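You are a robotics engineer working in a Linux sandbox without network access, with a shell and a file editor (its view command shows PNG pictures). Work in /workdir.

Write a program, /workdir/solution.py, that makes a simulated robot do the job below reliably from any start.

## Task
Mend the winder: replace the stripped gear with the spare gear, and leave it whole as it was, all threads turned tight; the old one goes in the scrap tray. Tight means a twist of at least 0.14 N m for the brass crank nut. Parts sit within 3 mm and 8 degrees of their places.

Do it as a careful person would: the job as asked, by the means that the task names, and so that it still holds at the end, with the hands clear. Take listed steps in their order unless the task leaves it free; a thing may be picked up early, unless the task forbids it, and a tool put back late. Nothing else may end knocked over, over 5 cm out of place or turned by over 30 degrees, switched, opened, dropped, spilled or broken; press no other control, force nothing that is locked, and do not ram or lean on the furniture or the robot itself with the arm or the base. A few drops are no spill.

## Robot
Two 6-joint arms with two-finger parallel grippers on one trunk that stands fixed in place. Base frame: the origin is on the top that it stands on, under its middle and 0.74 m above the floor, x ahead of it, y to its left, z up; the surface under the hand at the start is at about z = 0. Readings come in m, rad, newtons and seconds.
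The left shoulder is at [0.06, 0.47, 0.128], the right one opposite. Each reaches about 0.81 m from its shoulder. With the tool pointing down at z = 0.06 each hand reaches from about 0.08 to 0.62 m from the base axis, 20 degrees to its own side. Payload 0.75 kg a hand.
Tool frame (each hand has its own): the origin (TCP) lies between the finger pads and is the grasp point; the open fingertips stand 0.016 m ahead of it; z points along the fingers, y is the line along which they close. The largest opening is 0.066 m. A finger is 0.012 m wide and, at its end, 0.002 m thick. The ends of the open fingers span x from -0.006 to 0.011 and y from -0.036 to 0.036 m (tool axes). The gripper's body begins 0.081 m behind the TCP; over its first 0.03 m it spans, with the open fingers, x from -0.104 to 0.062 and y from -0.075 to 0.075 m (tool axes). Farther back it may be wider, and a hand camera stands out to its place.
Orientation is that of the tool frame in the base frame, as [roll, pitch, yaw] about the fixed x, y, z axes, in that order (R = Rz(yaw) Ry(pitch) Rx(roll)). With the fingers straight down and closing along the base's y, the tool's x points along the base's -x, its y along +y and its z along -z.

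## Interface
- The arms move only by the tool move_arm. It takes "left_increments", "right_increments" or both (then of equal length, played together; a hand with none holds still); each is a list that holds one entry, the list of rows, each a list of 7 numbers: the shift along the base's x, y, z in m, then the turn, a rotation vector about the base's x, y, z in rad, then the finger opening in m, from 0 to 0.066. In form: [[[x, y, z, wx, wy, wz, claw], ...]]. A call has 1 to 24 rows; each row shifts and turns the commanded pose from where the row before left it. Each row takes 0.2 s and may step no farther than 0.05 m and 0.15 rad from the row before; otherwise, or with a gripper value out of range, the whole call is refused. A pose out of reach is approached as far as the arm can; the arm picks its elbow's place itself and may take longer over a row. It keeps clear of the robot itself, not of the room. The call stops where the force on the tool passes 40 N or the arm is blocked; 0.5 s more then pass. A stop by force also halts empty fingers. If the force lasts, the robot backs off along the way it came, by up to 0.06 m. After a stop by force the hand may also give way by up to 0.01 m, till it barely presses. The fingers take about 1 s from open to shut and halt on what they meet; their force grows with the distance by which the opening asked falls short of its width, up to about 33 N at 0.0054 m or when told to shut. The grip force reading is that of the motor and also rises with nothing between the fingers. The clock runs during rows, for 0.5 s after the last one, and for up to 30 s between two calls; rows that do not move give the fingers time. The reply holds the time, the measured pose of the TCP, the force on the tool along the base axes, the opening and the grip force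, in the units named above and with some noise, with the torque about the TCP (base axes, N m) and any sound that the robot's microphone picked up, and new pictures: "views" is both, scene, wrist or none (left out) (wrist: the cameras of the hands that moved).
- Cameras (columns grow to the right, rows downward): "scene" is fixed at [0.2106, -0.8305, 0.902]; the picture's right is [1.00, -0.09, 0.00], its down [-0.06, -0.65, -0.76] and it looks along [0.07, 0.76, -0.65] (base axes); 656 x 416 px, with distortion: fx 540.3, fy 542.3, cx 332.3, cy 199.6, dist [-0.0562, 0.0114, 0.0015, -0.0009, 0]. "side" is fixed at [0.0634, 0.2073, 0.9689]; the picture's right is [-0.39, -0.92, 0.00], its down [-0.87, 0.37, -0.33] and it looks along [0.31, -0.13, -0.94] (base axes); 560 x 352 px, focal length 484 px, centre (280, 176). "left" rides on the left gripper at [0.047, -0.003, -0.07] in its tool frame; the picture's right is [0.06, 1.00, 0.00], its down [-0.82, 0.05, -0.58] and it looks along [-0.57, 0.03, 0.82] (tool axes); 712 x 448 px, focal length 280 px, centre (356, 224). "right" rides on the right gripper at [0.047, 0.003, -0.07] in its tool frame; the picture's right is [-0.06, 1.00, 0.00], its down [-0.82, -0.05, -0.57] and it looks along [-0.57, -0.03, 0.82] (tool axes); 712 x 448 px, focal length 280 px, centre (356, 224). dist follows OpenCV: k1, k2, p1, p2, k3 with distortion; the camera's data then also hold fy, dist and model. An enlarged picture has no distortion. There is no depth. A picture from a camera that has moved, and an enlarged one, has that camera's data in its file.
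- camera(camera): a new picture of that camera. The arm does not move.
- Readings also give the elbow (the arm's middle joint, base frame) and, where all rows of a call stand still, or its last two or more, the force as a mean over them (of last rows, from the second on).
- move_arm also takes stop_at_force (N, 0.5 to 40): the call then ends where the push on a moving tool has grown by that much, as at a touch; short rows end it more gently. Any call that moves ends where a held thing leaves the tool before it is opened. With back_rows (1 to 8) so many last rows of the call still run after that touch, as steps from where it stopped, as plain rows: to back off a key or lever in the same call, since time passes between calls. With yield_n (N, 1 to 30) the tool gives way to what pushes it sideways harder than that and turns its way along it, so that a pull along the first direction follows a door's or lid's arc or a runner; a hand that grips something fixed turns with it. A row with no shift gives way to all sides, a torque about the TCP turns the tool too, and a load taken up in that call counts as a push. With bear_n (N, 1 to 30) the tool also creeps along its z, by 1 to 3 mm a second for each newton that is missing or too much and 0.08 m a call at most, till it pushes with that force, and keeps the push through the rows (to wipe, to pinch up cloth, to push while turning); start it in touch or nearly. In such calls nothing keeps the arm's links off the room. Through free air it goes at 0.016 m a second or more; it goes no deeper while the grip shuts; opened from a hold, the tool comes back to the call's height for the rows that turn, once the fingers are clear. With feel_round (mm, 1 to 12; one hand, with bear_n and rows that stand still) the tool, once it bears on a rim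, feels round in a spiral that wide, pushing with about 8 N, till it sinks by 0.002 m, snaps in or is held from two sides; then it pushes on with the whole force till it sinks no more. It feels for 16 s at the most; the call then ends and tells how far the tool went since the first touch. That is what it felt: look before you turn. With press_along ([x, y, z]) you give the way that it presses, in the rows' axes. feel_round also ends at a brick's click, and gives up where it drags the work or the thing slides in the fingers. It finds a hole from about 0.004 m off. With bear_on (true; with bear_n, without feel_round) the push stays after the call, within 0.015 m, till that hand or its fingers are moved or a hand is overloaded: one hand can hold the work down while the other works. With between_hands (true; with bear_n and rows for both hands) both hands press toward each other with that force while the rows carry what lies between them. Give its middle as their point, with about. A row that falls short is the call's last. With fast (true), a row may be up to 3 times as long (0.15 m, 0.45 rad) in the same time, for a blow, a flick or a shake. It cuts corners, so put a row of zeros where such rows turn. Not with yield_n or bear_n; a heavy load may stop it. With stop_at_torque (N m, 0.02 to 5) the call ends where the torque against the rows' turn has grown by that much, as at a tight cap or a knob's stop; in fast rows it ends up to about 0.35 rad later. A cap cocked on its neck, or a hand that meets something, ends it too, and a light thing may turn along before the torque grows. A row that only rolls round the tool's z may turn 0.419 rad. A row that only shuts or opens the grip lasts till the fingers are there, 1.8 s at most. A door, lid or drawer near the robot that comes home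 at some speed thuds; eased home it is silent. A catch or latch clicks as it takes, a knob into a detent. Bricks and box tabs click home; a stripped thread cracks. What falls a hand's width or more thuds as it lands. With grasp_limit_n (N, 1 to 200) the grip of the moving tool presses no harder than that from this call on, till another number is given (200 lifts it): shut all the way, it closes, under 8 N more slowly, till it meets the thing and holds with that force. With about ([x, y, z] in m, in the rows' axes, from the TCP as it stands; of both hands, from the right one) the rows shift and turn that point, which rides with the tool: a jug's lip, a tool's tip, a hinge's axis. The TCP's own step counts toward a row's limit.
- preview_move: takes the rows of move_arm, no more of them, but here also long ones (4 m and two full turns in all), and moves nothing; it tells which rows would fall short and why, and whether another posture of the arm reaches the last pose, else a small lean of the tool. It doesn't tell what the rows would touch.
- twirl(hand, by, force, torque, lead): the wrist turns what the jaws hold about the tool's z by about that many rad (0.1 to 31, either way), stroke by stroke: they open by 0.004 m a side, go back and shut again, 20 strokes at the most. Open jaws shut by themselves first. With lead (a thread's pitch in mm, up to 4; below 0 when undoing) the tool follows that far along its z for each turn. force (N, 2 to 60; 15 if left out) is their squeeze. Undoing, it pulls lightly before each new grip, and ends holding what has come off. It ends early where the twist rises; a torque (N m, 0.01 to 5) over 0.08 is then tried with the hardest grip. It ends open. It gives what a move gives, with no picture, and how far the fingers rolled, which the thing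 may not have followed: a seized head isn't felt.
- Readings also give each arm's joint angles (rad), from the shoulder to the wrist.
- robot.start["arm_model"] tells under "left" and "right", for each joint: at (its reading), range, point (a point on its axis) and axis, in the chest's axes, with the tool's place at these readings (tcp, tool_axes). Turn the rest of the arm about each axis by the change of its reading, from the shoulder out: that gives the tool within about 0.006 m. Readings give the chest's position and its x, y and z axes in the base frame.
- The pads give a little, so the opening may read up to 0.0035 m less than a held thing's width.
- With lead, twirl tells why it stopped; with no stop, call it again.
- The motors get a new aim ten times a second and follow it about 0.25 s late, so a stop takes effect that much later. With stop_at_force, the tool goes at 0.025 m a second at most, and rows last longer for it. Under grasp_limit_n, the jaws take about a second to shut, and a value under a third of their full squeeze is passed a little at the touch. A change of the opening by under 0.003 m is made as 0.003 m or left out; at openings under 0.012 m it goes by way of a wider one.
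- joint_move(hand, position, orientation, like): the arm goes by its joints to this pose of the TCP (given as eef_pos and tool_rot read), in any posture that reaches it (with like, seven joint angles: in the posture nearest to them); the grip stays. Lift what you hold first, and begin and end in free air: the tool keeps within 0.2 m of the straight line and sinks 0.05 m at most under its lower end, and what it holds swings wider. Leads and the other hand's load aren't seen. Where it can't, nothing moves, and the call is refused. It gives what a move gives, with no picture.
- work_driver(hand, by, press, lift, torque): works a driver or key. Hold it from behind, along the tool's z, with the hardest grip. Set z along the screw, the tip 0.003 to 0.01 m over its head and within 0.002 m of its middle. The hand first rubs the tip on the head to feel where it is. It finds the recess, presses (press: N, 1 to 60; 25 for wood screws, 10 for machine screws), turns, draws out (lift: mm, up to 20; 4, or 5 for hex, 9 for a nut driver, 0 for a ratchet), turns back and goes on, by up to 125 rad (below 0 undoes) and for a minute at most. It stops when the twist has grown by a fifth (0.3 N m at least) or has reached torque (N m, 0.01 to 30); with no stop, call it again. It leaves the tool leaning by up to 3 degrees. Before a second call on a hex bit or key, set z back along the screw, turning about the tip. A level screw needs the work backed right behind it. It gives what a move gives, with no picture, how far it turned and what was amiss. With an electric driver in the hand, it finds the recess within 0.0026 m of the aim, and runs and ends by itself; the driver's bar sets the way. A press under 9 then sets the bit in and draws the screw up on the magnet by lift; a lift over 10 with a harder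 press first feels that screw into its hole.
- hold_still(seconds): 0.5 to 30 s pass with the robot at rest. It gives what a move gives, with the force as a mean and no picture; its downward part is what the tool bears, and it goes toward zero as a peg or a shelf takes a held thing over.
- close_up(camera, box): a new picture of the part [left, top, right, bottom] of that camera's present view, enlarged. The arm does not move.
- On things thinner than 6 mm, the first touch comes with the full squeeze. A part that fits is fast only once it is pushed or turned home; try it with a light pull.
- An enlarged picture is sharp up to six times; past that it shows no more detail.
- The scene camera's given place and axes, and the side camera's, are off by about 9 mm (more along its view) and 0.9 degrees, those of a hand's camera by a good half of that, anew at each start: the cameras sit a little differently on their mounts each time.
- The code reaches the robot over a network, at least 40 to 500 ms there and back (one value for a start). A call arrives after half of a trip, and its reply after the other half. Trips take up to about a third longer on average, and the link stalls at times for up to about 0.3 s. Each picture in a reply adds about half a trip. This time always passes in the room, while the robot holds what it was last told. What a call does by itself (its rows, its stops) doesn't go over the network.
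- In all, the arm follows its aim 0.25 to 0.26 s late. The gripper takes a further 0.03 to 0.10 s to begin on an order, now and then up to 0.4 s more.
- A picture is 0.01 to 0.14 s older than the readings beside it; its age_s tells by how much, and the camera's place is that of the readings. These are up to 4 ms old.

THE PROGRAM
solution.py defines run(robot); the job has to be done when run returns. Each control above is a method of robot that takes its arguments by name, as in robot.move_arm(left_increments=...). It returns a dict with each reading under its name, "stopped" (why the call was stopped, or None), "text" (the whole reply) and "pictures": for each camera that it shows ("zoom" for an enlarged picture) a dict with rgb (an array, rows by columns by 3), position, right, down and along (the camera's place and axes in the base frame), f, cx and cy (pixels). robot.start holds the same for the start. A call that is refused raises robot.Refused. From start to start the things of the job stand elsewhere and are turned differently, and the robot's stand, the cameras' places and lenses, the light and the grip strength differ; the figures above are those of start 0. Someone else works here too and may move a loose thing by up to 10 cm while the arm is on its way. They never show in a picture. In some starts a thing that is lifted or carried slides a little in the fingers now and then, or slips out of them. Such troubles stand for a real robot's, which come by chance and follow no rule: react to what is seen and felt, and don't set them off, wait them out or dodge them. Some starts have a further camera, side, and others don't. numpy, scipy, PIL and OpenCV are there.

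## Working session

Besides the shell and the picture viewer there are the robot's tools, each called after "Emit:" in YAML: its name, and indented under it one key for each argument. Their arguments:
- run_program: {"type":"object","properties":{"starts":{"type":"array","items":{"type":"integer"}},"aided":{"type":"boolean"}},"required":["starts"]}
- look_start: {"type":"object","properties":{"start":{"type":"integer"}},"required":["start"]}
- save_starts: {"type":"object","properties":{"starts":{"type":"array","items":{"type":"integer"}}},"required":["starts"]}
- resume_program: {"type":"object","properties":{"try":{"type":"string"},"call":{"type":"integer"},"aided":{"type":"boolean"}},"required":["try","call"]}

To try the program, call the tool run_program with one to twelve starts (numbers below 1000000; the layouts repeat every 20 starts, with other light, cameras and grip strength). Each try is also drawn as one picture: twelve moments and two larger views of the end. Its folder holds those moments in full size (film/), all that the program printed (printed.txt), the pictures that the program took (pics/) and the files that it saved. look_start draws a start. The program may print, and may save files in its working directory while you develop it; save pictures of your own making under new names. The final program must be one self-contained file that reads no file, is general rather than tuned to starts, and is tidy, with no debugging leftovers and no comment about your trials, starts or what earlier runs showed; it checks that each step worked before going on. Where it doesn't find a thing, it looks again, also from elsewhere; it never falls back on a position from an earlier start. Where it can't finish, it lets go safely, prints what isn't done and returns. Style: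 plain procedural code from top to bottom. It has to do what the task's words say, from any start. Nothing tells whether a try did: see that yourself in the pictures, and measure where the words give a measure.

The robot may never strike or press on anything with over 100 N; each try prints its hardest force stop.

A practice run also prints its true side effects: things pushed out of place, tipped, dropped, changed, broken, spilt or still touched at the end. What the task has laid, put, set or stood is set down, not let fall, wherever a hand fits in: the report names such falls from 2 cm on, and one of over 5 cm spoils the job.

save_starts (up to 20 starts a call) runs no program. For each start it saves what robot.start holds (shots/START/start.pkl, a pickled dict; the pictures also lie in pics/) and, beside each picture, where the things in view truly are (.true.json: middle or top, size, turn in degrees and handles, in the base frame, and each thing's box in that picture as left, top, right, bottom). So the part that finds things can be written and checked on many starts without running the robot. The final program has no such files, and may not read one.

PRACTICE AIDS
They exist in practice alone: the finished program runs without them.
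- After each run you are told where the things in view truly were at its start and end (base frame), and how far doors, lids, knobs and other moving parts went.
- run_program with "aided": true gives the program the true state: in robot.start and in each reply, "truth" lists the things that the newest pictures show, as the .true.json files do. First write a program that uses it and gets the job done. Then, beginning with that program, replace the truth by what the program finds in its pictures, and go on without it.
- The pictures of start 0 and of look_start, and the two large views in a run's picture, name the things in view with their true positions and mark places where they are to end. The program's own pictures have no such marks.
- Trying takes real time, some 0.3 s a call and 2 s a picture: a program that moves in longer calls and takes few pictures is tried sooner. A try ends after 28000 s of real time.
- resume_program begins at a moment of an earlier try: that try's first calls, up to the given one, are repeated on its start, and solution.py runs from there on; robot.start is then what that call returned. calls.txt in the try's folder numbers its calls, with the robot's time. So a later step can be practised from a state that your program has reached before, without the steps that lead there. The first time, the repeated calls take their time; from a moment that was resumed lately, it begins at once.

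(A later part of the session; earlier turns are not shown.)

```bash
cd /workdir/dev; wc -l p*.py; cat p6_handle.py
```

```text
  321 p1_geom.py
  311 p2_arm.py
  315 p3_model.py
  138 p3_old.py
   61 p4_parts.py
  164 p5_room.py
  427 p6_handle.py
  191 p7_job.py
 1928 total
from p5_room import *
#---8<---

# ---------------------------------------------------------------- finding things

HOVER = 0.045
PADS_MIDDLE = 0.003
SEEN = 0.45
SURE = 0.62
ASKEW = 0.12
TOPPLED = 0.5
NEAR = np.array([0.001, 0.001, 1e-5, 1e-5, 1e-5, 0.005])
LOOSE = np.array([0.01, 0.01, 0.004, 0.03, 0.03, 0.3])
FIXED = np.full(6, 1e-6)
SLIDING = np.array([0.004, 0.0005, 0.004, 0.02, 0.12, 0.03])


def on_winder(shop):
    return [item for item in shop.items if item.place == 'winder']


def in_the_way(shop, arm, but):
    """The things that may hide these from the hand's camera."""
    return standing(shop, but) + [item for item in [arm.held] if item is not None and all(item is not b for b in but)]


def look_closely(arm, item):
    view, (middle, size) = look(arm), bounds(item)
    return [view] if size > 0.067 else [view, enlarge(arm, view, apply(item.T, middle), size + 0.008)]


def side_of(arm):
    return np.sign(arm.points[1][1])


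def nearest_arm(arms, point):
    return min(arms, key=lambda arm: span(arm, fingers_down(point, 0.0)))


def withdraw(shop, arm):
    """Take the hand up and out to its own side."""
    rest = fingers_down([0.25, 0.45 * side_of(arm), 0.25], 0.0)
    if norm(gap(rest, grip_pose(arm))[:3]) > 0.03:
        travel(shop, arm, rest)


def survey(shop, turned=0.0):
    """Views of the whole bench from above, each empty hand taking its own side."""
    views = []
    for arm in [arm for arm in shop.arms if arm.held is None]:
        withdraw(shop, other_arm(shop, arm))
        side, arm.claw = side_of(arm), WIDE
        for x, y, heading in ((0.3, 0.42, 0.0), (0.42, 0.2, 0.0), (0.3, 0.1, -0.8), (0.18, 0.14, -0.8)):
            travel(shop, arm, fingers_down([x, y * side, 0.25], (heading + turned) * side))
            views.append(look(arm))
    return views


def look_around(shop, point, size=None):
    """Views of the point from three sides, by the nearest empty hand; with a size, each is followed by an enlarged one."""
    arm = nearest_arm([arm for arm in shop.arms if arm.held is None], point)
    withdraw(shop, other_arm(shop, arm))
    arm.claw, views = WIDE, []
    for heading in bearing(arm, upright(*point)) + np.array([-1.2, 0, 1.2]):
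        outward = (apply(upright(*point, heading), [-0.07, 0, 0]) - arm.points[1]) * [1, 1, 0]
        place = arm.points[1] + np.clip(norm(outward), 0.24, 0.5) * unit(outward)
        travel(shop, arm, fingers_down([*place[:2], 0.2], heading))
        views.append(look(arm))
        views += [enlarge(arm, views[-1], point, size)] if size else []
    return views


def levels_of(item):
    """The heights at which a thing can stand: on the mat, in a tray, on the winder or on its seat."""
    return {0.0, 0.005, 0.016, 0.026, 0.036, item.seat[2, 3]} if hasattr(item, 'seat') else {0.0}


def fit_resting(views, group, others, within=0.006):
    """Fit the group to the views; it is taken to stand upright on a known level unless that is plainly wrong."""
    lead = group[0]
    share = fit_shape(views, group, others, LOOSE, within)
    level = min(levels_of(lead), key=lambda z: abs(z - lead.T[2, 3]))
    note('  free', lead.name, round(share, 2), mm(lead.T))  #DEV
    if abs(level - lead.T[2, 3]) < 0.003 and tilt_of(lead.T) < 0.07:
        shift_group(group, upright(*lead.T[:2, 3], level, yaw_of(lead.T)))
        share = fit_shape(views, group, others, RESTING, 0.002)
    return share


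def find_part(shop, item, views, near, radius):
    """Look closely at the likeliest places for a part, which may lie in any pose; tells whether it was found."""
    others, (middle, size), yaw = standing(shop, [item]), bounds(item), yaw_of(item.T)
    item.T = upright(0, 0, TRAY_FLOOR / 2, yaw)
    share = find_shape(views, [item], others, near, radius)
    note('  upright', round(share, 2), mm(item.T))  #DEV
    stands = [item.T] if share > SEEN else []
    points = BENCH[:, :, None] + np.outer(np.arange(0.004, 0.11, CELL), UP)
    chances = 1 / (1 + (shop.obstacles / 0.03) ** 2) / (1 + np.sum((BENCH - near)[..., :2] ** 2, -1) / radius ** 2)
    places = likely_places(views, item, others + [shop.scrap], points, chances[..., None])
    for place in [apply(T, middle) for T in stands] + places:
        close = look_around(shop, place, size + 0.02)
        poses = stands + likely_poses(close[::2], item, others + [shop.scrap], place)
        poses += [T @ pose(turn([np.pi, 0, 0]), 2 * middle[2] * UP) for T in poses]
        if best_fit(close, item, others, poses, FREE, 0.005, ground_under(shop, place)) > SURE:
            if item is shop.cone and tilt_of(item.T) < ASKEW:
                item.T = item.T @ upright(yaw=yaw - yaw_of(item.T))
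            fit_resting(close, [item], others, 0.002)
            item.place = 'winder' if norm(gap(item.T, seat_of(shop, item))[:3]) < 0.008 else 'bench'
            return True
    return False


def look_for(shop, lead):
    """Find a thing that is not where it was: near that place first, then all over the bench."""
    group, was = on_winder(shop) if lead is shop.base else [lead], lead.T.copy()
    near = apply(was, bounds(lead)[0])
    views = look_around(shop, near)
    for attempt, radius in enumerate((0.14, 0.3, 0.5)):
        views += survey(shop, 0.5 * attempt - 0.5) if attempt else []
        note('look_for', lead.name, attempt, mm(was))  #DEV
        if hasattr(lead, 'seat'):
            found = find_part(shop, lead, views, near, radius)
        else:
            found = find_shape(views, group, standing(shop, group), near, radius) > SEEN
        if found:
            return
        shift_group(group, was)
    raise Failed(f'the {lead.name} cannot be found')


def sight(shop, arm, group, views, slack=None, within=0.006):
    """Measure where the group stands; where it is not seen there, it has to be looked for."""
    lead, was, others = group[0], group[0].T.copy(), in_the_way(shop, arm, group)
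    share = fit_resting(views, group, others, within) if slack is None else fit_shape(views, group, others, slack, within)
    note('sight', lead.name, round(share, 2), views[0].exact, mm(lead.T), 'd', mm(gap(lead.T, was)))  #DEV
    if share < SEEN:
        shift_group(group, was)
        shop.lost = lead
        raise Mishap(f'the {lead.name} is not where it was')


def sight_winder(shop, arm, view, slack):
    """Measure where the winder stands, and then its cover and its base each by itself, as the cover has play."""
    sight(shop, arm, on_winder(shop), [view], slack)
    for item in (shop.cover, shop.base) if shop.cover.place == 'winder' else ():
        fit_shape([view], [item], in_the_way(shop, arm, [item]), NEAR, 0.003)
    note('    apart', mm(shop.base.T), mm(inv(shop.base.T) @ shop.cover.T), mm(inv(shop.base.T) @ shop.large.T))  #DEV


def sight_part(shop, arm, item):
    views = look_closely(arm, item)
    if item.place == 'winder':
        sight_winder(shop, arm, views[0], RESTING)
    on_thread = item is shop.nut and item.place == 'winder'
    sight(shop, arm, [item], views, LOOSE * [1, 1, 1, 0.01, 0.01, 0.01] if on_thread else None)


# ---------------------------------------------------------------- taking and putting

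def seat_of(shop, item):
    """The part's pose on the winder; the cone and the crank take the turn of their square shanks."""
    carrier = {'cone': shop.pinion, 'crank': shop.large}.get(item.name, shop.base)
    return upright(*(shop.base.T @ item.seat)[:3, 3], yaw_of(carrier.T))


def grasp_of(item, heading, ahead=0.0015):
    """The grip pose in the part's frame, the part lying this far from the last joint's axis toward the pads' middle."""
    return fingers_down(item.grasp + apply(upright(yaw=heading), [ahead, 0, 0]), heading)


def stem_grasp(shop, arm, item):
    """A grasp across a toppled part's stem, the hand leaning as far toward the part's top as there is room."""
    if not len(item.stem):
        raise Failed(f'the {item.name} has toppled')
    choices = list(itertools.product(np.arange(48) * np.pi / 24, np.arange(-2.8, 2.81, 0.07), (0.001, 0.004)))
    grasps = np.array([fingers_down([item.stem[0], 0, item.stem[1]], heading, lean) @ upright(-PADS_MIDDLE, 0, bite)
                       for heading, lean, bite in choices])
    poses, (_, lean, bite) = item.T @ grasps, np.abs(choices).T
    cost = awkwardness(arm, room_around(shop, [item]), poses, item.opening) + 6 * lean - 400 * bite
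    return grasps[np.argmin(cost + 30 * np.abs(poses[:, 2, 1]) + 100 * (poses[:, 2, 2] > -0.66))]


def best_grasp(shop, arm, item):
    """The grasp that suits the part where it is and, if it fits in one turn only, on its seat; and its width there."""
    room, grasps = room_around(shop, [item]), np.array([grasp_of(item, heading) for heading in item.headings])
    places = [item.T, seat_of(shop, item)] if item.symmetry > np.pi else [item.T]
    best = grasps[np.argmin(sum(awkwardness(arm, room, T @ grasps, item.opening) for T in places))]
    crowded = item.place == 'bench' and clearance(room, item.T[None] @ best, hand_points(item.opening)).min() < 0.003
    if tilt_of(item.T) > TOPPLED or crowded and item is shop.crank:
        return stem_grasp(shop, arm, item), item.stem[2]
    return best, item.width


def approach(shop, arm, item, grasp):
    """Bring the open fingers round the part, measuring on the way where it is."""
    def short_by(distance):
        return item.T @ grasp @ upright(z=-distance)

    withdraw(shop, other_arm(shop, arm))
    arm.claw = item.opening
    for _ in range(3):
        travel(shop, arm, short_by(HOVER))
        sight_part(shop, arm, item)
        if norm(gap(short_by(HOVER), grip_pose(arm))[:2]) < 0.012:
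            break
    move(arm, short_by(HOVER - 0.012), 0.01, dwell=0, relax=False, learn=False)
    move(arm, short_by(0.001), 0.008)
    settle(arm, short_by(0))


def cover_is_lifted(shop, arm):
    """Whether the cover has come up with a part that should have slid off its shank."""
    cover, was = shop.cover, shop.cover.T
    share = fit_shape([look(arm)], [cover], in_the_way(shop, arm, [cover]), LOOSE, 0.008)
    change, cover.T = gap(cover.T, was), was
    note('cover lifted?', round(share, 2), mm(change))  #DEV
    return share < 0.35 or change[2] > 0.004 or norm(change[3:5]) > 0.06


def pick_up(shop, arm, item, width):
    """Take the part that lies between the open fingers, and lift it straight off what it sits on."""
    set_fingers(arm, 0.0)
    note('width', item.name, round(arm.opening * 1e3, 1))  #DEV
    if abs(arm.opening - width) > 0.003:
        raise Mishap(f'the fingers have missed the {item.name}')
    views, stood = look_closely(arm, item), item.T
    share = fit_resting(views, [item], standing(shop, [item]), 0.004)
    note('in fingers', item.name, round(share, 2), mm(gap(item.T, stood)))  #DEV
    if share > SEEN:
        stood = item.T
    mounted, start = item.place == 'winder', grip_pose(arm)
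    arm.held, arm.hold, arm.width, item.place = item, inv(views[0].T @ arm.grip) @ stood, arm.opening, 'hand'
    note('hold', item.name, mm(arm.hold))  #DEV
    move(arm, raised(start, 0.02 + mounted * item.entries[0]), 0.005)
    note('lifted', item.name, mm(gap(grip_pose(arm), start)), round(arm.opening * 1e3, 1))  #DEV
    if mounted and shop.cover.place == 'winder' and cover_is_lifted(shop, arm):
        move(arm, start, 0.004, learn=False)
        dip(arm)
        let_go(arm, 'winder', stood)
        raise Mishap(f'the {item.name} has stuck')


def check_hold(shop, arm):
    """Look at the part in the hand, and follow it if it has slid or swung between the pads."""
    item = arm.held
    views = look_closely(arm, item)
    grip, was = views[0].T @ arm.grip, item.T.copy()
    spread = np.kron(np.eye(2), grip[:3, :3]) * SLIDING
    spread[:3, 3:] = np.cross(spread[3:, 3:].T, was[:3, 3] - grip[:3, 3]).T
    unmoved = fit_shape(views, [item], standing(shop), FIXED)
    slides = [(0, 0)] if unmoved > SURE else itertools.product((0, 0.004, 0.008), (0, -0.25, 0.25, -0.5, 0.5, -0.8, 0.8))
    poses = [grip @ pose(turn([0, swung, 0]), UP * slid) @ arm.hold for slid, swung in slides]
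    share = best_fit(views, item, standing(shop), poses, spread @ spread.T, 0.006)
    note('check_hold', item.name, round(unmoved, 2), round(share, 2), views[0].exact, mm(gap(inv(grip) @ item.T, arm.hold)))  #DEV
    if share > max(SEEN, unmoved + 0.1):
        arm.hold = inv(grip) @ item.T
    item.T = grip @ arm.hold
    if norm(gap(item.T, was)[3:]) > ASKEW:
        raise Mishap(f'the {item.name} has swung in the fingers')
    return views


def height_over(arm, goal):
    return (grip_pose(arm) @ arm.hold)[2, 3] - goal[2, 3]


def press_down(arm, angle=0.022):
    for _ in range(5):
        if not dip(arm, angle):
            return


def let_go(arm, place, spot):
    item, arm.held = arm.held, None
    item.T, item.place = spot, place
    set_fingers(arm, item.opening)
    move(arm, raised(grip_pose(arm), HOVER), 0.008)


def set_down(shop, arm, spot):
    """Lower the held part to the spot till it stands, and let go."""
    item = arm.held
    travel(shop, arm, raised(spot, 0.02) @ inv(arm.hold))
    check_hold(shop, arm)
    move(arm, over(arm, spot @ inv(arm.hold), 0.004), 0.005)
    note('set_down', item.name, mm(spot), round(height_over(arm, spot) * 1e3, 1))  #DEV
    press_down(arm)
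    note(' stands', round(height_over(arm, spot) * 1e3, 1))  #DEV
    stands = grip_pose(arm) @ arm.hold
    let_go(arm, 'bench', upright(*stands[:2, 3], spot[2, 3], yaw_of(stands)))


def best_lie(arm):
    """The held part's pose on the mat, as nearly upright as the hand can lean for it."""
    lies = np.array([fingers_down(np.zeros(3), 0.0, lean) @ arm.hold for lean in np.arange(-0.9, 0.91, 0.02)])
    lies[:, 2, 3] -= apply_each(lies, part_points(arm.held))[..., 2].min(1)
    lacking = np.maximum(0.001 - headroom(lies @ inv(arm.hold), hand_points(arm.held.opening)), 0)
    lie = lies[np.argmin(np.arccos(np.clip(lies[:, 2, 2], -1, 1)) + 500 * lacking)]
    return lie if tilt_of(lie) > ASKEW else np.eye(4)


def park(shop, arm, item):
    spot = free_spot(shop, arm, item, arm.hold, lie=best_lie(arm))
    set_down(shop, arm, spot)
    shop.reserved.pop(item.name, None)
    shop.lost = item if tilt_of(spot) > ASKEW else None


def pass_on(shop, arm, item):
    set_down(shop, arm, free_spot(shop, arm, item, arm.hold, other_arm(shop, arm)))


def easiest_turn(shop, arm, spot):
    """Of the turns in which the held part fits the spot, the one that suits the arm best."""
    spots = [spot @ upright(yaw=yaw) for yaw in np.arange(0, 6.2, arm.held.symmetry)]
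    return spots[easiest(arm, room_around(shop), [T @ inv(arm.hold) for T in spots], arm.held.opening)]


def put_in_scrap(shop, arm, item):
    withdraw(shop, other_arm(shop, arm))
    spot = easiest_turn(shop, arm, raised(shop.scrap.T, 0.004))
    travel(shop, arm, raised(spot, 0.07) @ inv(arm.hold))
    sight(shop, arm, [shop.scrap], [look(arm)], RESTING, 0.012)
    set_down(shop, arm, pose(spot[:3, :3], shop.scrap.T[:3, 3] + 0.004 * UP))
    sight_part(shop, arm, item)
    if norm(gap(item.T, shop.scrap.T)[:2]) > 0.025:
        raise Mishap('the stripped gear is not in the scrap tray')


def lower_onto(arm, seat, wiggle):
    """Lower the held part over each pin or shank in turn and press it down; tells whether nothing was in its way."""
    for height in arm.held.entries:
        start = over(arm, raised(seat, height) @ inv(arm.hold), 0.003)
        move(arm, raised(start, 0.001), 0.006)
        settle(arm, start, 0.0005, 0.008)
        note(' entry', mm(inv(seat) @ grip_pose(arm) @ arm.hold))  #DEV
        going = True
        while height_over(arm, seat) > max(height - 0.004, 0.0018):
            if not going:
                note(' blocked', mm(inv(seat) @ grip_pose(arm) @ arm.hold))  #DEV
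                return False
            going = dip(arm) or dip(arm, wiggle=wiggle)
        note(' in', mm(inv(seat) @ grip_pose(arm) @ arm.hold))  #DEV
    if height_over(arm, seat) > 0.004:
        move(arm, over(arm, seat @ inv(arm.hold), 0.002), 0.003, learn=False)
        note(' down', mm(inv(seat) @ grip_pose(arm) @ arm.hold))  #DEV
    press_down(arm, 0.028)
    note(' pressed', mm(inv(seat) @ grip_pose(arm) @ arm.hold))  #DEV
    return True


def fit_on(shop, arm, item):
    """Put the held part on its seat, trying a little to each side where it does not go on."""
    withdraw(shop, other_arm(shop, arm))
    turned = inv(seat_of(shop, item)) @ easiest_turn(shop, arm, seat_of(shop, item))
    above = upright(z=item.entries[0] + 0.02)
    lookout = upright(0.11, 0, 0.09) if item is shop.cover else above
    for x, y, yaw in ((0, 0, 0), (0, 0, 0), (1, 0, 1), (-1, 0, -1), (0, 1, 2), (0, -1, -2), (0, 0, 3)):
        travel(shop, arm, seat_of(shop, item) @ turned @ lookout @ inv(arm.hold))
        sight_winder(shop, arm, check_hold(shop, arm)[0], NEAR)
        seat = seat_of(shop, item) @ turned @ upright(0.001 * x, 0.001 * y, 0, 0.25 * yaw * (item is shop.cone))
        if lookout is not above:
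            travel(shop, arm, seat @ above @ inv(arm.hold))
            check_hold(shop, arm)
        if lower_onto(arm, seat, 0.015 if item is shop.cover else 0.12):
            check_hold(shop, arm)
            note('seated?', item.name, mm(inv(seat) @ item.T))  #DEV
            if item.T[2, 3] - seat[2, 3] < 0.003:
                break
        move(arm, seat @ above @ inv(arm.hold), 0.004)
    else:
        park(shop, arm, item)
        raise Mishap(f'the {item.name} does not go on')
    let_go(arm, 'winder', upright(*item.T[:2, 3], seat[2, 3], yaw_of(item.T)))
    sight_part(shop, arm, item)
    miss = gap(item.T, seat_of(shop, item))
    note('after', item.name, mm(miss))  #DEV
    if norm(miss[:3]) > 0.0028 or tilt_of(item.T) > 0.07:
        raise Mishap(f'the {item.name} is not on its seat')


def back_off(shop, arm):
    """Open a hand that holds nothing, and take it up out of the way."""
    item = arm.held
    if item is not None and arm.opening < arm.width - 0.005:
        item.T, item.place, arm.held, shop.lost = grip_pose(arm) @ arm.hold, None, None, item
    if grip_pose(arm)[2, 3] < 0.16:
        if arm.held is None and arm.claw == 0:
            set_fingers(arm, arm.opening + 0.012)
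        move(arm, raised(grip_pose(arm), HOVER), 0.008)


def recover(shop):
    for arm in shop.arms:
        back_off(shop, arm)
    if shop.lost is not None:
        look_for(shop, shop.lost)
        shop.lost = None


def persist(shop, step, *args):
    """Do a step, and after a mishap do it anew."""
    for attempt in range(9):
        try:
            if attempt:
                recover(shop)
            return step(shop, *args)
        except Mishap as mishap:
            print(f'{mishap}; trying again')
            note('MISHAP', mishap)  #DEV
    raise Failed('it has gone wrong too often')


def carry(shop, arm, item, put):
    """Fetch the part and put it away with this hand; the other hand passes it over where it lies out of reach."""
    if arm.held is None:
        helper, point = other_arm(shop, arm), apply(item.T, item.grasp)
        if helper.held is item or not reaches(arm, point) and nearest_arm(shop.arms, point) is helper:
            persist(shop, carry, helper, item, pass_on)
        grasp, width = best_grasp(shop, arm, item)
        note('grasp', item.name, mm(grasp), mm(item.T @ grasp))  #DEV
        approach(shop, arm, item, grasp)
        pick_up(shop, arm, item, width)
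    if tilt_of(arm.hold) < np.pi - ASKEW or norm(apply(arm.hold, item.grasp)) > 0.02:
        park(shop, arm, item)
        raise Mishap(f'the {item.name} lay askew in the fingers')
    put(shop, arm, item)
```

```bash
cd /workdir; ls runs/031_start36; cut -c1-220 runs/031_start36/out.txt | tail -80
```

```text
calls.txt
film
film.png
log.pkl
out.txt
pics
printed.txt
s21.pkl
solution.py
stat.pkl
views
99 v20     apart [389.7 127.1 0.0 | -0.0 -0.0 -126.5] [-0.2 -0.6 16.1 | 0.0 0.0 0.1] [49.8 -0.1 16.0 | 0.0 0.0 0.0]
99 v20 sight nut 0.92 True [361.2 87.3 74.8 | -0.0 0.0 -126.4] d [0.0 0.0 1.6 | 0.0 0.0 0.0]
99 v20 nut height 6.02
100 v20   settled 1 [0.3 0.1 0.1 | 0.3 -0.1 0.2]
102 v20   stroke 1.62 -0.1 28.5 -0.491 False
105 v20   stroke 1.62 -0.05 28.5 -0.488 False
108 v20   stroke 1.62 -0.1 28.5 -0.49 False
111 v20   stroke 1.62 -0.02 28.5 -0.483 False
114 v20   stroke 1.62 0.01 28.5 -0.485 False
117 v22 sight winder 0.84 True [389.6 127.2 0.0 | -0.0 -0.0 -126.6] d [-0.2 0.0 -0.0 | -0.0 -0.0 -0.1]
117 v22     apart [389.5 127.2 0.0 | -0.0 -0.0 -126.6] [-0.3 -0.5 16.1 | 0.0 0.0 0.1] [49.8 -0.1 16.0 | 0.0 0.0 0.0]
117 v22 sight nut 0.91 True [361.0 87.3 76.3 | -0.0 0.0 -126.5] d [-0.0 -0.0 1.5 | 0.0 0.0 0.0]
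117 v22 nut height 7.51
121 v22   settled 4 [-0.2 -0.6 1.0 | -0.1 -0.1 0.1]
123 v22   stroke 1.62 -0.07 28.5 -0.495 False
126 v22   stroke 1.62 -0.03 28.5 -0.492 False
129 v22   stroke 1.62 -0.01 28.5 -0.493 False
132 v24 sight winder 0.89 True [389.3 127.2 0.0 | -0.0 -0.0 -126.7] d [-0.3 0.0 0.0 | -0.0 -0.0 -0.1]
132 v24     apart [389.3 127.2 0.0 | -0.0 -0.0 -126.6] [-0.3 -0.5 16.1 | 0.0 0.0 0.1] [49.9 -0.2 16.0 | 0.0 0.0 -0.0]
132 v24 sight nut 0.9 True [360.4 87.6 77.1 | -0.0 0.0 -126.6] d [-0.3 0.2 0.8 | 0.0 0.0 -0.0]
132 v24 nut height 8.34
134 v24   settled 2 [-0.0 -0.4 -0.1 | -0.2 0.0 0.1]
135 v24 width nut 28.5
137 v26   free nut 0.89 [360.6 87.7 77.8 | 0.2 0.2 -126.6]
137 v26 in fingers nut 0.91 [-0.6 -0.1 -0.5 | -0.0 -0.0 0.0]
137 v26 hold nut [1.6 -0.0 4.8 | -179.9 -0.1 133.6]
138 v26 lifted nut [-0.2 0.2 21.2 | 0.0 0.1 0.0] 28.5
139 v27 cover lifted? 0.88 [-0.6 -0.4 -0.6 | -0.0 -0.1 0.4]
140 v27 ODD {'stopped': 'stopped in row 11 (left hand): the held thing left the tool; the commanded pose is now the measured one', 'stopped in row 11 (left hand)': 'the held thing left the tool; the commanded pose is now
140 v27 MISHAP the left arm was stopped: stopped in row 11 (left hand): the held thing left the tool; the commanded pose is now the measured one
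149 v30 look_for nut 0 [341.5 206.6 99.6 | 0.5 -0.2 -60.0]
149 v30   upright 0.79 [349.1 194.4 2.5 | 0.0 -0.0 -60.0]
149 v30   place [355. 190.  14.] 0.12
149 v30   place [330. 195.  44.] 0.043
149 v30   place [310. 180.  99.] 0.017
158 v36   poses [(52, '[350.6 195.0 14.3 | -40.2 -61.1 84.1]'), (52, '[350.7 194.8 14.6 | -76.0 26.5 105.2]'), (51, '[350.7 193.6 15.4 | 81.9 12.0 -95.6]')]
158 v36   fits [(np.float64(0.97), 0.97, '[350.1 193.6 -0.6 | 0.5 -1.0 -60.0]'), (np.float64(0.73), 0.81, '[349.8 193.8 17.8 | -179.8 -0.9 -60.0]'), (np.float64(0.55), 0.58, '[357.5 197.5 10.5 | -45.0 25.1 138.8]')]
158 v36   free nut 0.97 [350.1 193.6 -0.7 | 0.5 -1.0 -60.0]
158 v36 grasp nut [1.3 0.7 4.0 | -180.0 0.0 -150.0] [351.0 193.1 4.0 | -180.0 0.0 150.0]
162 v38   free nut 0.95 [349.3 194.1 0.9 | 0.0 -0.1 -60.0]
162 v38 sight nut 0.95 True [349.6 194.0 0.0 | 0.0 -0.0 -60.0] d [-0.1 0.1 0.0 | -0.0 -0.0 0.0]
166 v38 MISHAP something is in the way of the left hand
167 v38 grasp nut [1.3 0.7 4.0 | -180.0 0.0 -150.0] [350.9 193.3 4.0 | 180.0 0.0 150.0]
172 v40   free nut 0.95 [349.3 194.2 0.9 | 0.1 -0.1 -60.0]
172 v40 sight nut 0.95 True [349.6 194.0 0.0 | 0.0 -0.0 -60.0] d [-0.0 0.0 -0.0 | 0.0 -0.0 -0.0]
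176 v40 MISHAP something is in the way of the left hand
177 v40 grasp nut [1.3 0.7 4.0 | -180.0 0.0 -150.0] [350.9 193.3 4.0 | 180.0 0.0 150.0]
182 v42   free nut 0.95 [349.3 194.2 0.9 | 0.0 -0.1 -60.0]
182 v42 sight nut 0.95 True [349.6 194.1 0.0 | 0.0 -0.0 -60.0] d [-0.0 0.0 0.0 | -0.0 0.0 -0.0]
186 v42 MISHAP something is in the way of the left hand
187 v42 grasp nut [1.3 0.7 4.0 | -180.0 0.0 -150.0] [350.9 193.3 4.0 | 180.0 0.0 150.0]
192 v44   free nut 0.95 [349.3 194.2 0.9 | 0.0 -0.1 -60.0]
192 v44 sight nut 0.95 True [349.6 194.0 0.0 | 0.0 -0.0 -60.0] d [0.0 -0.0 0.0 | 0.0 -0.0 0.0]
196 v44 ODD {'stopped': 'stopped in row 4 (left hand): the force on the tool passed its limit at 40 N (the readings are from after the stop); the commanded pose is now the measured one', 'stopped in row 4 (left hand)': '
196 v44 MISHAP the left arm was stopped: stopped in row 4 (left hand): the force on the tool passed its limit at 40 N (the readings are from after the stop); the commanded pose is now the measured one
197 v44 grasp nut [1.3 0.7 4.0 | -180.0 0.0 -150.0] [350.9 193.3 4.0 | 180.0 0.0 150.0]
201 v46   free nut 0.96 [349.3 194.2 0.9 | 0.0 -0.1 -60.0]
201 v46 sight nut 0.95 True [349.6 194.1 0.0 | 0.0 -0.0 -60.0] d [-0.0 0.0 -0.0 | -0.0 0.0 -0.0]
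205 v46 MISHAP something is in the way of the left hand
206 v46 grasp nut [1.3 0.7 4.0 | -180.0 0.0 -150.0] [350.9 193.3 4.0 | 180.0 0.0 150.0]
211 v48   free nut 0.96 [349.2 194.1 0.9 | 0.0 -0.1 -60.0]
211 v48 sight nut 0.95 True [349.6 194.0 0.0 | 0.0 -0.0 -60.0] d [-0.0 -0.0 -0.0 | -0.0 -0.0 0.0]
215 v48 MISHAP something is in the way of the left hand
216 v48 grasp nut [1.3 0.7 4.0 | -180.0 0.0 -150.0] [350.9 193.3 4.0 | 180.0 0.0 150.0]
221 v50   free nut 0.96 [349.2 194.2 0.7 | 0.0 -0.1 -60.0]
221 v50 sight nut 0.95 True [349.5 194.0 0.0 | 0.0 -0.0 -60.0] d [-0.0 0.0 -0.0 | 0.0 0.0 -0.0]
225 v50 MISHAP something is in the way of the left hand
226 v50 grasp nut [1.3 0.7 4.0 | -180.0 0.0 -150.0] [350.8 193.3 4.0 | 180.0 0.0 150.0]
231 v52   free nut 0.95 [349.2 194.2 0.9 | 0.0 -0.1 -60.0]
231 v52 sight nut 0.95 True [349.6 194.0 0.0 | 0.0 -0.0 -60.0] d [0.1 -0.0 0.0 | -0.0 -0.0 0.0]
235 v52 MISHAP something is in the way of the left hand
235 v52 FAILED it has gone wrong too often Traceback (most recent call last):
  File "solution.py", line 1775, in run
    persist(shop, *steps[0][1:])
    ~~~~~~~^^^^^^^^^^^^^^^^^^^^^
  File "solution.py", line 1580, in persist
    raise Failed('it has gone wrong too often')
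<run_path>.Failed: it has gone wrong too often

238 v52 END sim 436 wall 852
```

```bash
cd /workdir/dev; cat p5_room.py p4_parts.py p7_job.py
```

```text
from p4_parts import *
#---8<---

# ---------------------------------------------------------------- room on the bench
# The bench is a map of cells. What is not bare mat, the blue tray's floor or a known thing counts as an
# obstacle: a low one where it is small, and one that rises steeply where it is large.

CELL = 0.005
BENCH = np.stack(np.meshgrid(np.arange(-0.1, 0.75, CELL), np.arange(-0.8, 0.8, CELL), [0.0], indexing='ij'), -1)[:, :, 0]
TRAY_FLOOR = 0.005
LEVEL = 0.01


def cells_of(points):
    cells = np.rint((points[..., :2] - BENCH[0, 0, :2]) / CELL).astype(int)
    return np.clip(cells, 0, np.array(BENCH.shape[:2]) - 1)


def shadow(points):
    """The cells under the hull of these points."""
    hull = cv2.convexHull(np.ascontiguousarray(cells_of(points)[:, ::-1], np.int32))
    return cv2.fillConvexPoly(np.zeros(BENCH.shape[:2], np.uint8), hull, 1) > 0


def distance_from(mask):
    return cv2.distanceTransform((~mask).astype(np.uint8), cv2.DIST_L2, 5) * CELL


def heights_of(things):
    heights = np.zeros(BENCH.shape[:2])
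    for item in things:
        for solid in item.solids:
            points = apply(item.T, rims(solid))
            heights = np.maximum(heights, shadow(points) * points[:, 2].max())
    return heights


def map_bench(shop, views):
    clear = np.zeros(BENCH.shape[:2], bool)
    for view in views:
        pixels = project(view, BENCH)
        clear |= inside(view, pixels) & ~behind_fingers(view, pixels) & is_mat(sample(view.soft, pixels))
    clear = distance_from(distance_from(~clear) > CELL) < 1.5 * CELL
    clear |= distance_from(heights_of(standing(shop)) > 0) < 2.5 * CELL
    clear = distance_from(distance_from(clear) > CELL) > CELL
    tray = heights_of([shop.tray]) > 0 if shop.tray.place else np.zeros_like(clear)
    large = distance_from(distance_from(clear | tray) > 0.075) < 0.075
    shop.obstacles = np.where(clear, 0, np.minimum(0.028 + 2 * distance_from(~large), 0.27))
    shop.obstacles[tray] = np.where(distance_from(~tray) > 0.02, 0, 0.013)[tray]
    shop.ground = tray * TRAY_FLOOR


def ground_under(shop, points):
    return shop.ground[tuple(np.moveaxis(cells_of(points), -1, 0))]


def standing(shop, but=()):
    """The winder and those parts that are known to stand somewhere."""
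    return [item for item in shop.items if item.place in ('winder', 'bench') and all(item is not b for b in but)]


def room_around(shop, but=(), also=()):
    """For each level and cell, how far off the nearest obstacle is."""
    things = standing(shop, but) + list(also) + [shop.scrap] * (shop.scrap.place is not None)
    heights, room = np.maximum(shop.obstacles, heights_of(things)), []
    for z in np.arange(0, 0.4, LEVEL):
        beside = np.minimum(distance_from(heights > z + 0.002), 1.0)
        room.append(np.minimum(beside, room[-1] + LEVEL) if room else beside)
    return np.array(room, np.float32)


def clearance(room, poses, points):
    """How far each point lies from an obstacle, in each pose."""
    world = apply_each(poses, points)
    cells = cells_of(world)
    return room[np.clip(world[..., 2] / LEVEL + 0.25, 0, len(room) - 1).astype(int), cells[..., 0], cells[..., 1]]


def hand_points(opening):
    """Points on the fingers, the camera and the underside of the gripper's body, in the grip frame."""
    points = [[x, side * y, -h] for h in (0, 0.02, 0.04, 0.06, 0.08) for x in (-0.002 - 0.36 * h, 0.008 + 0.2 * h)
              for y in {opening / 2, opening / 2 + 0.45 * h} for side in (-1, 1)]
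    points += [[x, y, -0.078] for x in (0.035, 0.06) for y in (-0.02, 0, 0.02)]
    points += [[x, y, -0.097] for x in np.linspace(-0.104, 0.062, 8) for y in np.linspace(-0.075, 0.075, 7)]
    return np.array(points)


def headroom(poses, points):
    """How far the points stay over the mat in each grip pose, those far up the hand keeping a margin."""
    return (apply_each(poses, points)[..., 2] + 0.1 * np.minimum(points[:, 2], 0)).min(1)


def wrist_bend(arm, poses):
    """The angle between the forearm and the fingers in each grip pose."""
    out = unit(poses[:, :3, 3] - WRIST * poses[:, :3, 2] - arm.points[1])
    stretch = np.minimum(span(arm, poses) / (2 * LINK), 1)[:, None]
    forearm = stretch * out - np.sqrt(1 - stretch ** 2) * unit(UP - out[:, 2:] * out)
    return np.arccos(np.clip(np.sum(forearm * poses[:, :3, 2], 1), -1, 1))


def awkwardness(arm, room, poses, opening, sweep=0.0):
    """How badly each grip pose suits the arm, for nearness to obstacles and to the ends of its reach."""
    crowding = np.exp(-clearance(room, poses, hand_points(opening)) / 0.012)
    radius = np.linalg.norm(poses[:, :2, 3] - arm.points[1][:2], axis=1)
    turned = np.abs(twist(arm, poses)) + sweep
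    excess = [20 * (turned - 2.7), 50 * (span(arm, poses) - 0.565), 30 * (0.22 - radius),
              20 * (np.abs(wrist_bend(arm, poses) - 1.35) - 0.65), 3000 * (0.001 - headroom(poses, hand_points(opening)))]
    return 3 * crowding.max(1) + 0.3 * crowding.sum(1) + 0.05 * turned + np.maximum(excess, 0).sum(0)


def easiest(arm, room, poses, opening, sweep=0.0):
    return int(np.argmin(awkwardness(arm, room, np.array(poses), opening, sweep)))


def reaches(arm, point):
    return span(arm, fingers_down(point, 0.0)) < LONGEST - 0.008


def free_spot(shop, arm, item, hold, taker=None, lie=np.eye(4)):
    """A pose in which to set the part down: on the blue tray or out of the way, or within the taker's reach."""
    room = room_around(shop, [item], [spot for name, spot in shop.reserved.items() if name != item.name and not taker])
    points = BENCH[::3, ::3].reshape(-1, 3)
    points = points + UP * ground_under(shop, points)[:, None]
    points = points[(np.linalg.norm(points - arm.points[1], axis=1) < 0.6) & (room[0][tuple(cells_of(points).T)] > 0.02)]
    poses = np.tile([upright(yaw=yaw) for yaw in ROUND], (len(points), 1, 1))
    poses[:, :3, 3] = np.repeat(points, len(ROUND), axis=0)
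    grips = poses @ lie @ inv(hold)
    margin = clearance(room, poses, apply(lie, part_points(item)) * [1, 1, 0]).min(1)
    if not np.any(margin > 0.012):
        raise Failed(f'there is no room to set the {item.name} down')
    cost = awkwardness(arm, room, grips, item.opening) + 50 * (margin <= 0.012) + 2 * np.exp(-margin / 0.015)
    if taker:
        cost += 60 * np.maximum(span(taker, grips) - 0.555, 0) + 2 * span(taker, grips) + span(arm, grips)
    else:
        cost += 8 * np.maximum(span(arm, grips) - 0.46, 0) - (poses[:, 2, 3] > 0)
        cost += 2 * np.linalg.norm(poses[:, :2, 3] - shop.base.T[:2, 3], axis=1)
    return poses[np.argmin(cost)] @ lie


def reserve(shop, arm, item, taker=None):
    spot = thing(item.name, item.solids)
    spot.T = free_spot(shop, arm, item, inv(fingers_down(item.grasp, item.headings[0])), taker)
    shop.reserved[item.name] = spot


def other_arm(shop, arm):
    return shop.arms[shop.arms[0] is arm]


def travel(shop, arm, goal, **options):
    """Up, across and down to the goal, no higher than it takes to clear what is on the bench."""
    here, room, points = grip_pose(arm), room_around(shop), hand_points(arm.claw if arm.held is None else arm.opening)
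    if arm.held is not None:
        points = np.vstack([points, apply(arm.hold, part_points(arm.held))])
    line = line_of_poses(arm, here, goal, 0.01)
    for height in np.arange(max(here[2, 3], goal[2, 3]), 0.4, 0.01):
        line[:, 2, 3] = height
        if clearance(room, line, points).min() > 0.017 and headroom(line, points).min() > 0.008:
            break
    if height > here[2, 3] + 0.004:
        move(arm, raised(here, height - here[2, 3]), 0.02, dwell=0, relax=False, learn=False)
    if height > goal[2, 3] + 0.004:
        move(arm, line[-1], 0.035)
    return move(arm, goal, 0.035 if height <= goal[2, 3] + 0.004 else 0.02, **options)
from p3_model import *
#---8<---

# ---------------------------------------------------------------- the winder's parts and the trays
# Each part's frame lies in the middle of its underside; the winder's x runs from the cone toward the crank.
# seat: the part's place on the winder (x, z). grasp: the point taken, in its frame. headings: the hand's turns
# that suit it. symmetry: the turn after which it fits again. opening, width: of the fingers, open and on it.
# entries: heights over its seat where it meets a pin or a shank. stem: the middle (x, z) and the width of a
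# round piece by which it can be taken when it has toppled.

ROUND = np.arange(12) * np.pi / 6


def thing(name, solids, **facts):
    return Record(name=name, solids=solids, T=np.eye(4), place=None, **facts)


def part(name, solids, seat, grasp, headings, symmetry, opening, width, entries, stem):
    return thing(name, solids, seat=upright(seat[0] / 1000, 0, seat[1] / 1000), grasp=np.array(grasp) / 1000,
                 headings=headings, symmetry=symmetry, opening=opening / 1000, width=width / 1000,
                 entries=np.array(entries) / 1000, stem=np.array(stem) / 1000)


def middle_gear(name, colour):
    solids = [drum(colour, 0, 0, 21, 21, 0, 10, rough=1.5), drum(colour, 0, 0, 8.6, 8.6, 10, 16, edges=None),
              drum('shade', 0, 0, 4.33, 4.33, 16, 16.05), drum('shade', 0, 0, 4.33, 4.33, -0.05, 0)]
    return part(name, solids, (-7.5, 16), (0, 0, 2.2), ROUND, np.pi / 6, 55, 40.7, [16], (0, 5, 40.7))


def shafted_gear(name, x, radius, top):
    solids = [drum('black', 0, 0, radius, radius, 0, 10, rough=1.5), drum('black', 0, 0, 10, 10, 10, 35.5),
              block('black', -6.7, 6.7, -6.7, 6.7, 35.5, top)]
    return thing(name, solids, seat=upright(x / 1000, 0, 0.016))


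def make_things():
    base = [block('wood', -102.1, 102.1, -55.1, 55.1, 4, 13.4), block('wood', -101.55, 101.55, -54.55, 54.55, 13.4, 14.6),
            block('wood', -99, 99, -52, 52, 14.6, 16, edges=None),
            drum('steel', 50, 0, 4, 4, 16, 78, edges='any'), drum('steel', 50, 0, 4, 3, 78, 80, edges='any'),
            drum('steel', -7.5, 0, 3.8, 2, 16, 31.8, edges=None), drum('steel', -92, 45, 2, 2, 16, 90, edges=None),
            drum('steel', -95, 42, 9, 9, 90, 107, edges=None)]
    cover = [block('red', -65.8, 94.2, -43, 43, 0, 20.3), block('red', -5.3, 6.7, -21.5, 21.5, 20.3, 34),
             drum('black', 50, 0, 10.7, 10.7, 20.3, 20.35), drum('black', -43.6, 0, 10.7, 10.7, 20.3, 20.35)]
    cone = [drum('white', 0, 0, 38, 38, 0.3, 2.5), drum('white', 0, 0, 19.5, 19.5, 2.5, 11),
            drum('white', 0, 0, 19.5, 13.8, 11, 89.2), drum('shade', 0, 0, 9.9, 9.9, 89.2, 89.25)]
    crank = [drum('red', 0, 0, 13.8, 13.8, 0.2, 15.8), block('red', 10, 41, -7.9, 7.9, 0.2, 9.2),
             drum('black', 35, 0, 8.8, 8.8, 14.5, 36.2), drum('black', 35, 0, 5, 5, 9.2, 14.5, edges=None),
             block('black', -7.25, 7.25, -7.25, 7.25, 15.8, 15.85, edges='any')]
    nut = [drum('brass', 0, 0, 14.7, 14.7, 3.9, 14.5, edges=None), drum('brass', 0, 0, 14.7, 14.7, 14.5, 14.6, 'any', 0.4),
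           drum('hole', 0, 0, 4.2, 4.2, 14.6, 14.65, edges='any'), drum('brass', 0, 0, 14.7, 14.7, 3.895, 3.9, 'any', 0.4),
           drum('brass', 0, 0, 8.5, 8.5, 0, 3.85, edges=None), drum('hole', 0, 0, 4.6, 4.6, -0.05, 0, 'any', 0.4)]
    return Record(
        base=thing('winder', base), large=shafted_gear('large gear', 50, 35.5, 52), pinion=shafted_gear('pinion', -43.6, 15, 50),
        old=middle_gear('stripped gear', 'amber'), spare=middle_gear('spare gear', 'white'),
        cover=part('cover', cover, (0, 16.1), (0.7, 0, 23), [np.pi / 2, -np.pi / 2], 2 * np.pi, 28, 11.1, [35, 18], ()),
        cone=part('cone', cone, (-43.6, 52.2), (0, 0, 63), ROUND, 2 * np.pi, 50, 29.7, [14], (0, 62, 30.5)),
        crank=part('crank', crank, (50, 52.3), (0, 0, 3.2), [0.0, np.pi], 2 * np.pi, 40, 25.8, [16], (35, 27, 16.5)),
        nut=part('nut', nut, (50, 76.6), (0, 0, 4), ROUND, np.pi / 6, 38, 28.3, [3.4], (0, 9.2, 28.3)),
        scrap=thing('scrap tray', [block('black', -64.7, 64.7, -49.3, 49.3, 21.2, 25.2, rough=0.6),
                                   block('black', -62.6, 62.6, -47.1, 47.1, 0, 21.2, rough=0.6)]),
        tray=thing('blue tray', [block('blue', -130, 130, -150, 150, 9.6, 12.2)]))
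from p6_handle import *
#---8<---

# ---------------------------------------------------------------- the nut
# The crank's knob leaves the fingers a quarter of a turn, so the nut is turned in strokes. Where it turns hard,
# the strokes are short and the nut lies in the middle of the pads, so that it cannot roll out of them.

SWEEP = 0.81
SHORT = 0.45
THREAD = 0.0078
STROKE = 0.00125 * SWEEP / np.pi
TIGHT = 0.18


def nut_heading(shop, arm, way):
    """The hand's heading, in the nut's frame, at which a stroke begins; way is 1 to undo and -1 to tighten."""
    nut = shop.nut
    nut.T = upright(*nut.T[:3, 3], yaw_of(shop.crank.T))
    poses = [nut.T @ grasp_of(nut, heading) for heading in (0.0, np.pi)]
    return np.pi * easiest(arm, room_around(shop, [nut]), poses, nut.opening, SWEEP) - way * SWEEP


def nut_height(shop):
    """How far the nut stands over the crank."""
    return shop.nut.T[2, 3] - shop.nut.seat[2, 3] + THREAD


def stroke(arm, nut, angle, **options):
    """Shut, turn, open and turn back; tells whether the twist ended the turn."""
    start = arm.command
    send(arm, [start], [0.0])
    if abs(arm.opening - nut.width) > 0.003:
        raise Mishap('the fingers have missed the nut')
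    reply = send(arm, [start @ upright(yaw=-angle)], **options)
    note('  stroke', round(angle, 2), reply[arm.name + '_moment'][2], round(arm.opening * 1e3, 1), round(arm.q[5], 3), bool(reply['stopped']))  #DEV
    send(arm, [start @ upright(yaw=yaw_of(inv(start) @ arm.command)), start], [nut.opening] * 2)
    return bool(reply['stopped'])


def undo_nut(shop, arm):
    nut, heading = shop.nut, nut_heading(shop, arm, 1)
    approach(shop, arm, nut, grasp_of(nut, heading, PADS_MIDDLE))
    sight_part(shop, arm, nut)
    first = nut_height(shop)
    for _ in range(14):
        if nut_height(shop) < first + 0.0007:
            settle(arm, nut.T @ grasp_of(nut, heading, PADS_MIDDLE))
            for _ in range(2):
                stroke(arm, nut, SHORT)
            sight_part(shop, arm, nut)
            settle(arm, nut.T @ grasp_of(nut, heading))
        needed = max(2, int((THREAD - nut_height(shop)) / STROKE) + 3)
        for _ in range(min(needed, 5)):
            stroke(arm, nut, 2 * SWEEP)
        sight_part(shop, arm, nut)
        note('nut height', round(nut_height(shop) * 1e3, 2))  #DEV
        settle(arm, nut.T @ grasp_of(nut, heading))
        if needed <= 5 and nut_height(shop) > THREAD - 0.0015:
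            return
    raise Failed('the nut does not come undone')


def tighten_nut(shop, arm):
    nut, heading = shop.nut, nut_heading(shop, arm, -1)
    approach(shop, arm, nut, grasp_of(nut, heading))
    for _ in range(14):
        seated = any(stroke(arm, nut, -2 * SWEEP, stop_at_torque=0.1) for _ in range(5))
        sight_part(shop, arm, nut)
        note('nut height', round(nut_height(shop) * 1e3, 2))  #DEV
        if seated and nut_height(shop) < 0.0015:
            settle(arm, nut.T @ grasp_of(nut, heading, PADS_MIDDLE))
            if sum(stroke(arm, nut, -SHORT, stop_at_torque=TIGHT) for _ in range(3)) >= 2:
                return
        settle(arm, nut.T @ grasp_of(nut, heading))
    raise Failed('the nut does not come tight')


# ---------------------------------------------------------------- the job

def make_shop(robot):
    shop, mat = make_things(), Record(phase=None)
    shop.arms = [make_arm(robot, name, mat) for name in ('left', 'right')]
    shop.items = [shop.base, shop.large, shop.pinion, shop.old, shop.spare, shop.cover, shop.cone, shop.crank, shop.nut]
    for item in shop.items[1:]:
        item.T = item.seat.copy()
    shop.nut.T, shop.spare.T = raised(shop.nut.seat, -THREAD), upright(z=TRAY_FLOOR)
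    shop.reserved, shop.lost = {}, None
    shop.obstacles, shop.ground = np.zeros((2,) + BENCH.shape[:2])
    shop.views = calibrate_hands(shop.arms)
    return shop


def take_stock(shop):
    """Find the winder, the spare gear and the trays, and map the room on the bench."""
    for arm in sorted(shop.arms, key=lambda arm: -side_of(arm) * grip_pose(arm)[1, 3]):
        withdraw(shop, arm)
    winder = [item for item in shop.items if item is not shop.spare]
    for turned in (0.0, 0.5, -0.5):
        shop.views += survey(shop, turned)
        if min([find_fingers(arm, [view for view in shop.views if view.grip is arm.grip]) for arm in shop.arms]) < 0.6:
            raise Mishap('the fingers cannot be made out in the pictures')
        for group in (winder, [shop.scrap], [shop.spare], [shop.tray]):
            if group[0].place is None:
                share = find_shape(shop.views, group, standing(shop), (0.3, 0.0), 0.5)
                note('found', group[0].name, round(share, 2), mm(group[0].T))  #DEV
                for item in group if share > SEEN else []:
                    item.place = 'winder' if group is winder else 'bench'
        missing = [item.name for item in (shop.base, shop.scrap, shop.spare) if item.place is None]
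        if not missing:
            return map_bench(shop, shop.views)
    raise Failed(f'the {missing[0]} cannot be found')


def plan_room(shop, arm):
    """Keep room free for passing the gears between the hands, and for the large parts."""
    if not all(reaches(arm, item.T[:3, 3]) for item in (shop.spare, shop.scrap)):
        reserve(shop, arm, shop.spare, other_arm(shop, arm))
    reserve(shop, arm, shop.cover)
    reserve(shop, arm, shop.cone)


def measure_shank(shop, arm, gear):
    """Look from beside the gear's square shank how it is turned."""
    top = apply(gear.T, [0, 0, 0.05])
    heading = bearing(arm, gear.T)
    travel(shop, arm, fingers_down(top + apply(upright(yaw=heading), [0.01, 0, 0.035]), heading))
    view = look(arm)
    sight_winder(shop, arm, view, RESTING)
    views, was, fits = [view, enlarge(arm, view, top, 0.025)], gear.T.copy(), []
    for yaw in (0, -0.5, 0.5):
        gear.T = was @ upright(yaw=yaw)
        share = fit_shape(views, [gear], standing(shop, [gear]), np.array([0.001] * 2 + [1e-5] * 3 + [0.3]), 0.003)
        fits.append((share, yaw_of(gear.T) - yaw_of(was)))
    note('shank', gear.name, [(round(s, 2), round(np.degrees(y), 1)) for s, y in fits])  #DEV
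    share, yaw = max(fits)
    gear.T = was @ upright(yaw=wrap(yaw, np.pi / 2)) if share > SURE else was


def remove_nut(shop, arm):
    if shop.nut.place == 'winder':
        undo_nut(shop, arm)
        pick_up(shop, arm, shop.nut, shop.nut.width)
    carry(shop, arm, shop.nut, park)


def scrap_gear(shop, arm):
    carry(shop, arm if reaches(arm, shop.scrap.T[:3, 3]) else other_arm(shop, arm), shop.old, put_in_scrap)


def mount(shop, arm, item):
    if arm.held is None and item.place == 'bench' and (item is shop.cone or item is shop.crank):
        measure_shank(shop, arm, shop.pinion if item is shop.cone else shop.large)
    carry(shop, arm, item, fit_on)


def steps_of(shop):
    arm = nearest_arm(shop.arms, shop.base.T[:3, 3])
    return ([('take the nut off', remove_nut, arm)]
            + [(f'take the {item.name} off', carry, arm, item, park) for item in (shop.crank, shop.cone, shop.cover)]
            + [('put the stripped gear in the scrap tray', scrap_gear, arm)]
            + [(f'fit the {item.name}', mount, arm, item) for item in (shop.spare, shop.cover, shop.cone, shop.crank, shop.nut)]
            + [('tighten the nut', tighten_nut, arm)])


def clear_hand(shop, arm):
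    back_off(shop, arm)
    if arm.held is not None:
        park(shop, arm, arm.held)
    withdraw(shop, arm)


def run(robot):
    shop, steps = make_shop(robot), [('mend the winder',)]
    try:
        persist(shop, take_stock)
        steps = steps_of(shop)
        plan_room(shop, nearest_arm(shop.arms, shop.base.T[:3, 3]))
        while steps:
            checkpoint(shop, steps[0][0])  #DEV
            persist(shop, *steps[0][1:])
            steps.pop(0)
        print('The winder is mended, and the stripped gear is in the scrap tray.')
    except (Failed, robot.Refused) as trouble:
        print(f'Stopping, because {trouble}. Not done: {", ".join(step[0] for step in steps)}.')
        note('FAILED', trouble, traceback.format_exc()[-900:])  #DEV
    shop.lost = None
    for arm in shop.arms:
        try:
            persist(shop, clear_hand, arm)
        except (Failed, robot.Refused) as trouble:
            print(f'The {arm.name} hand is not clear, because {trouble}.')
```

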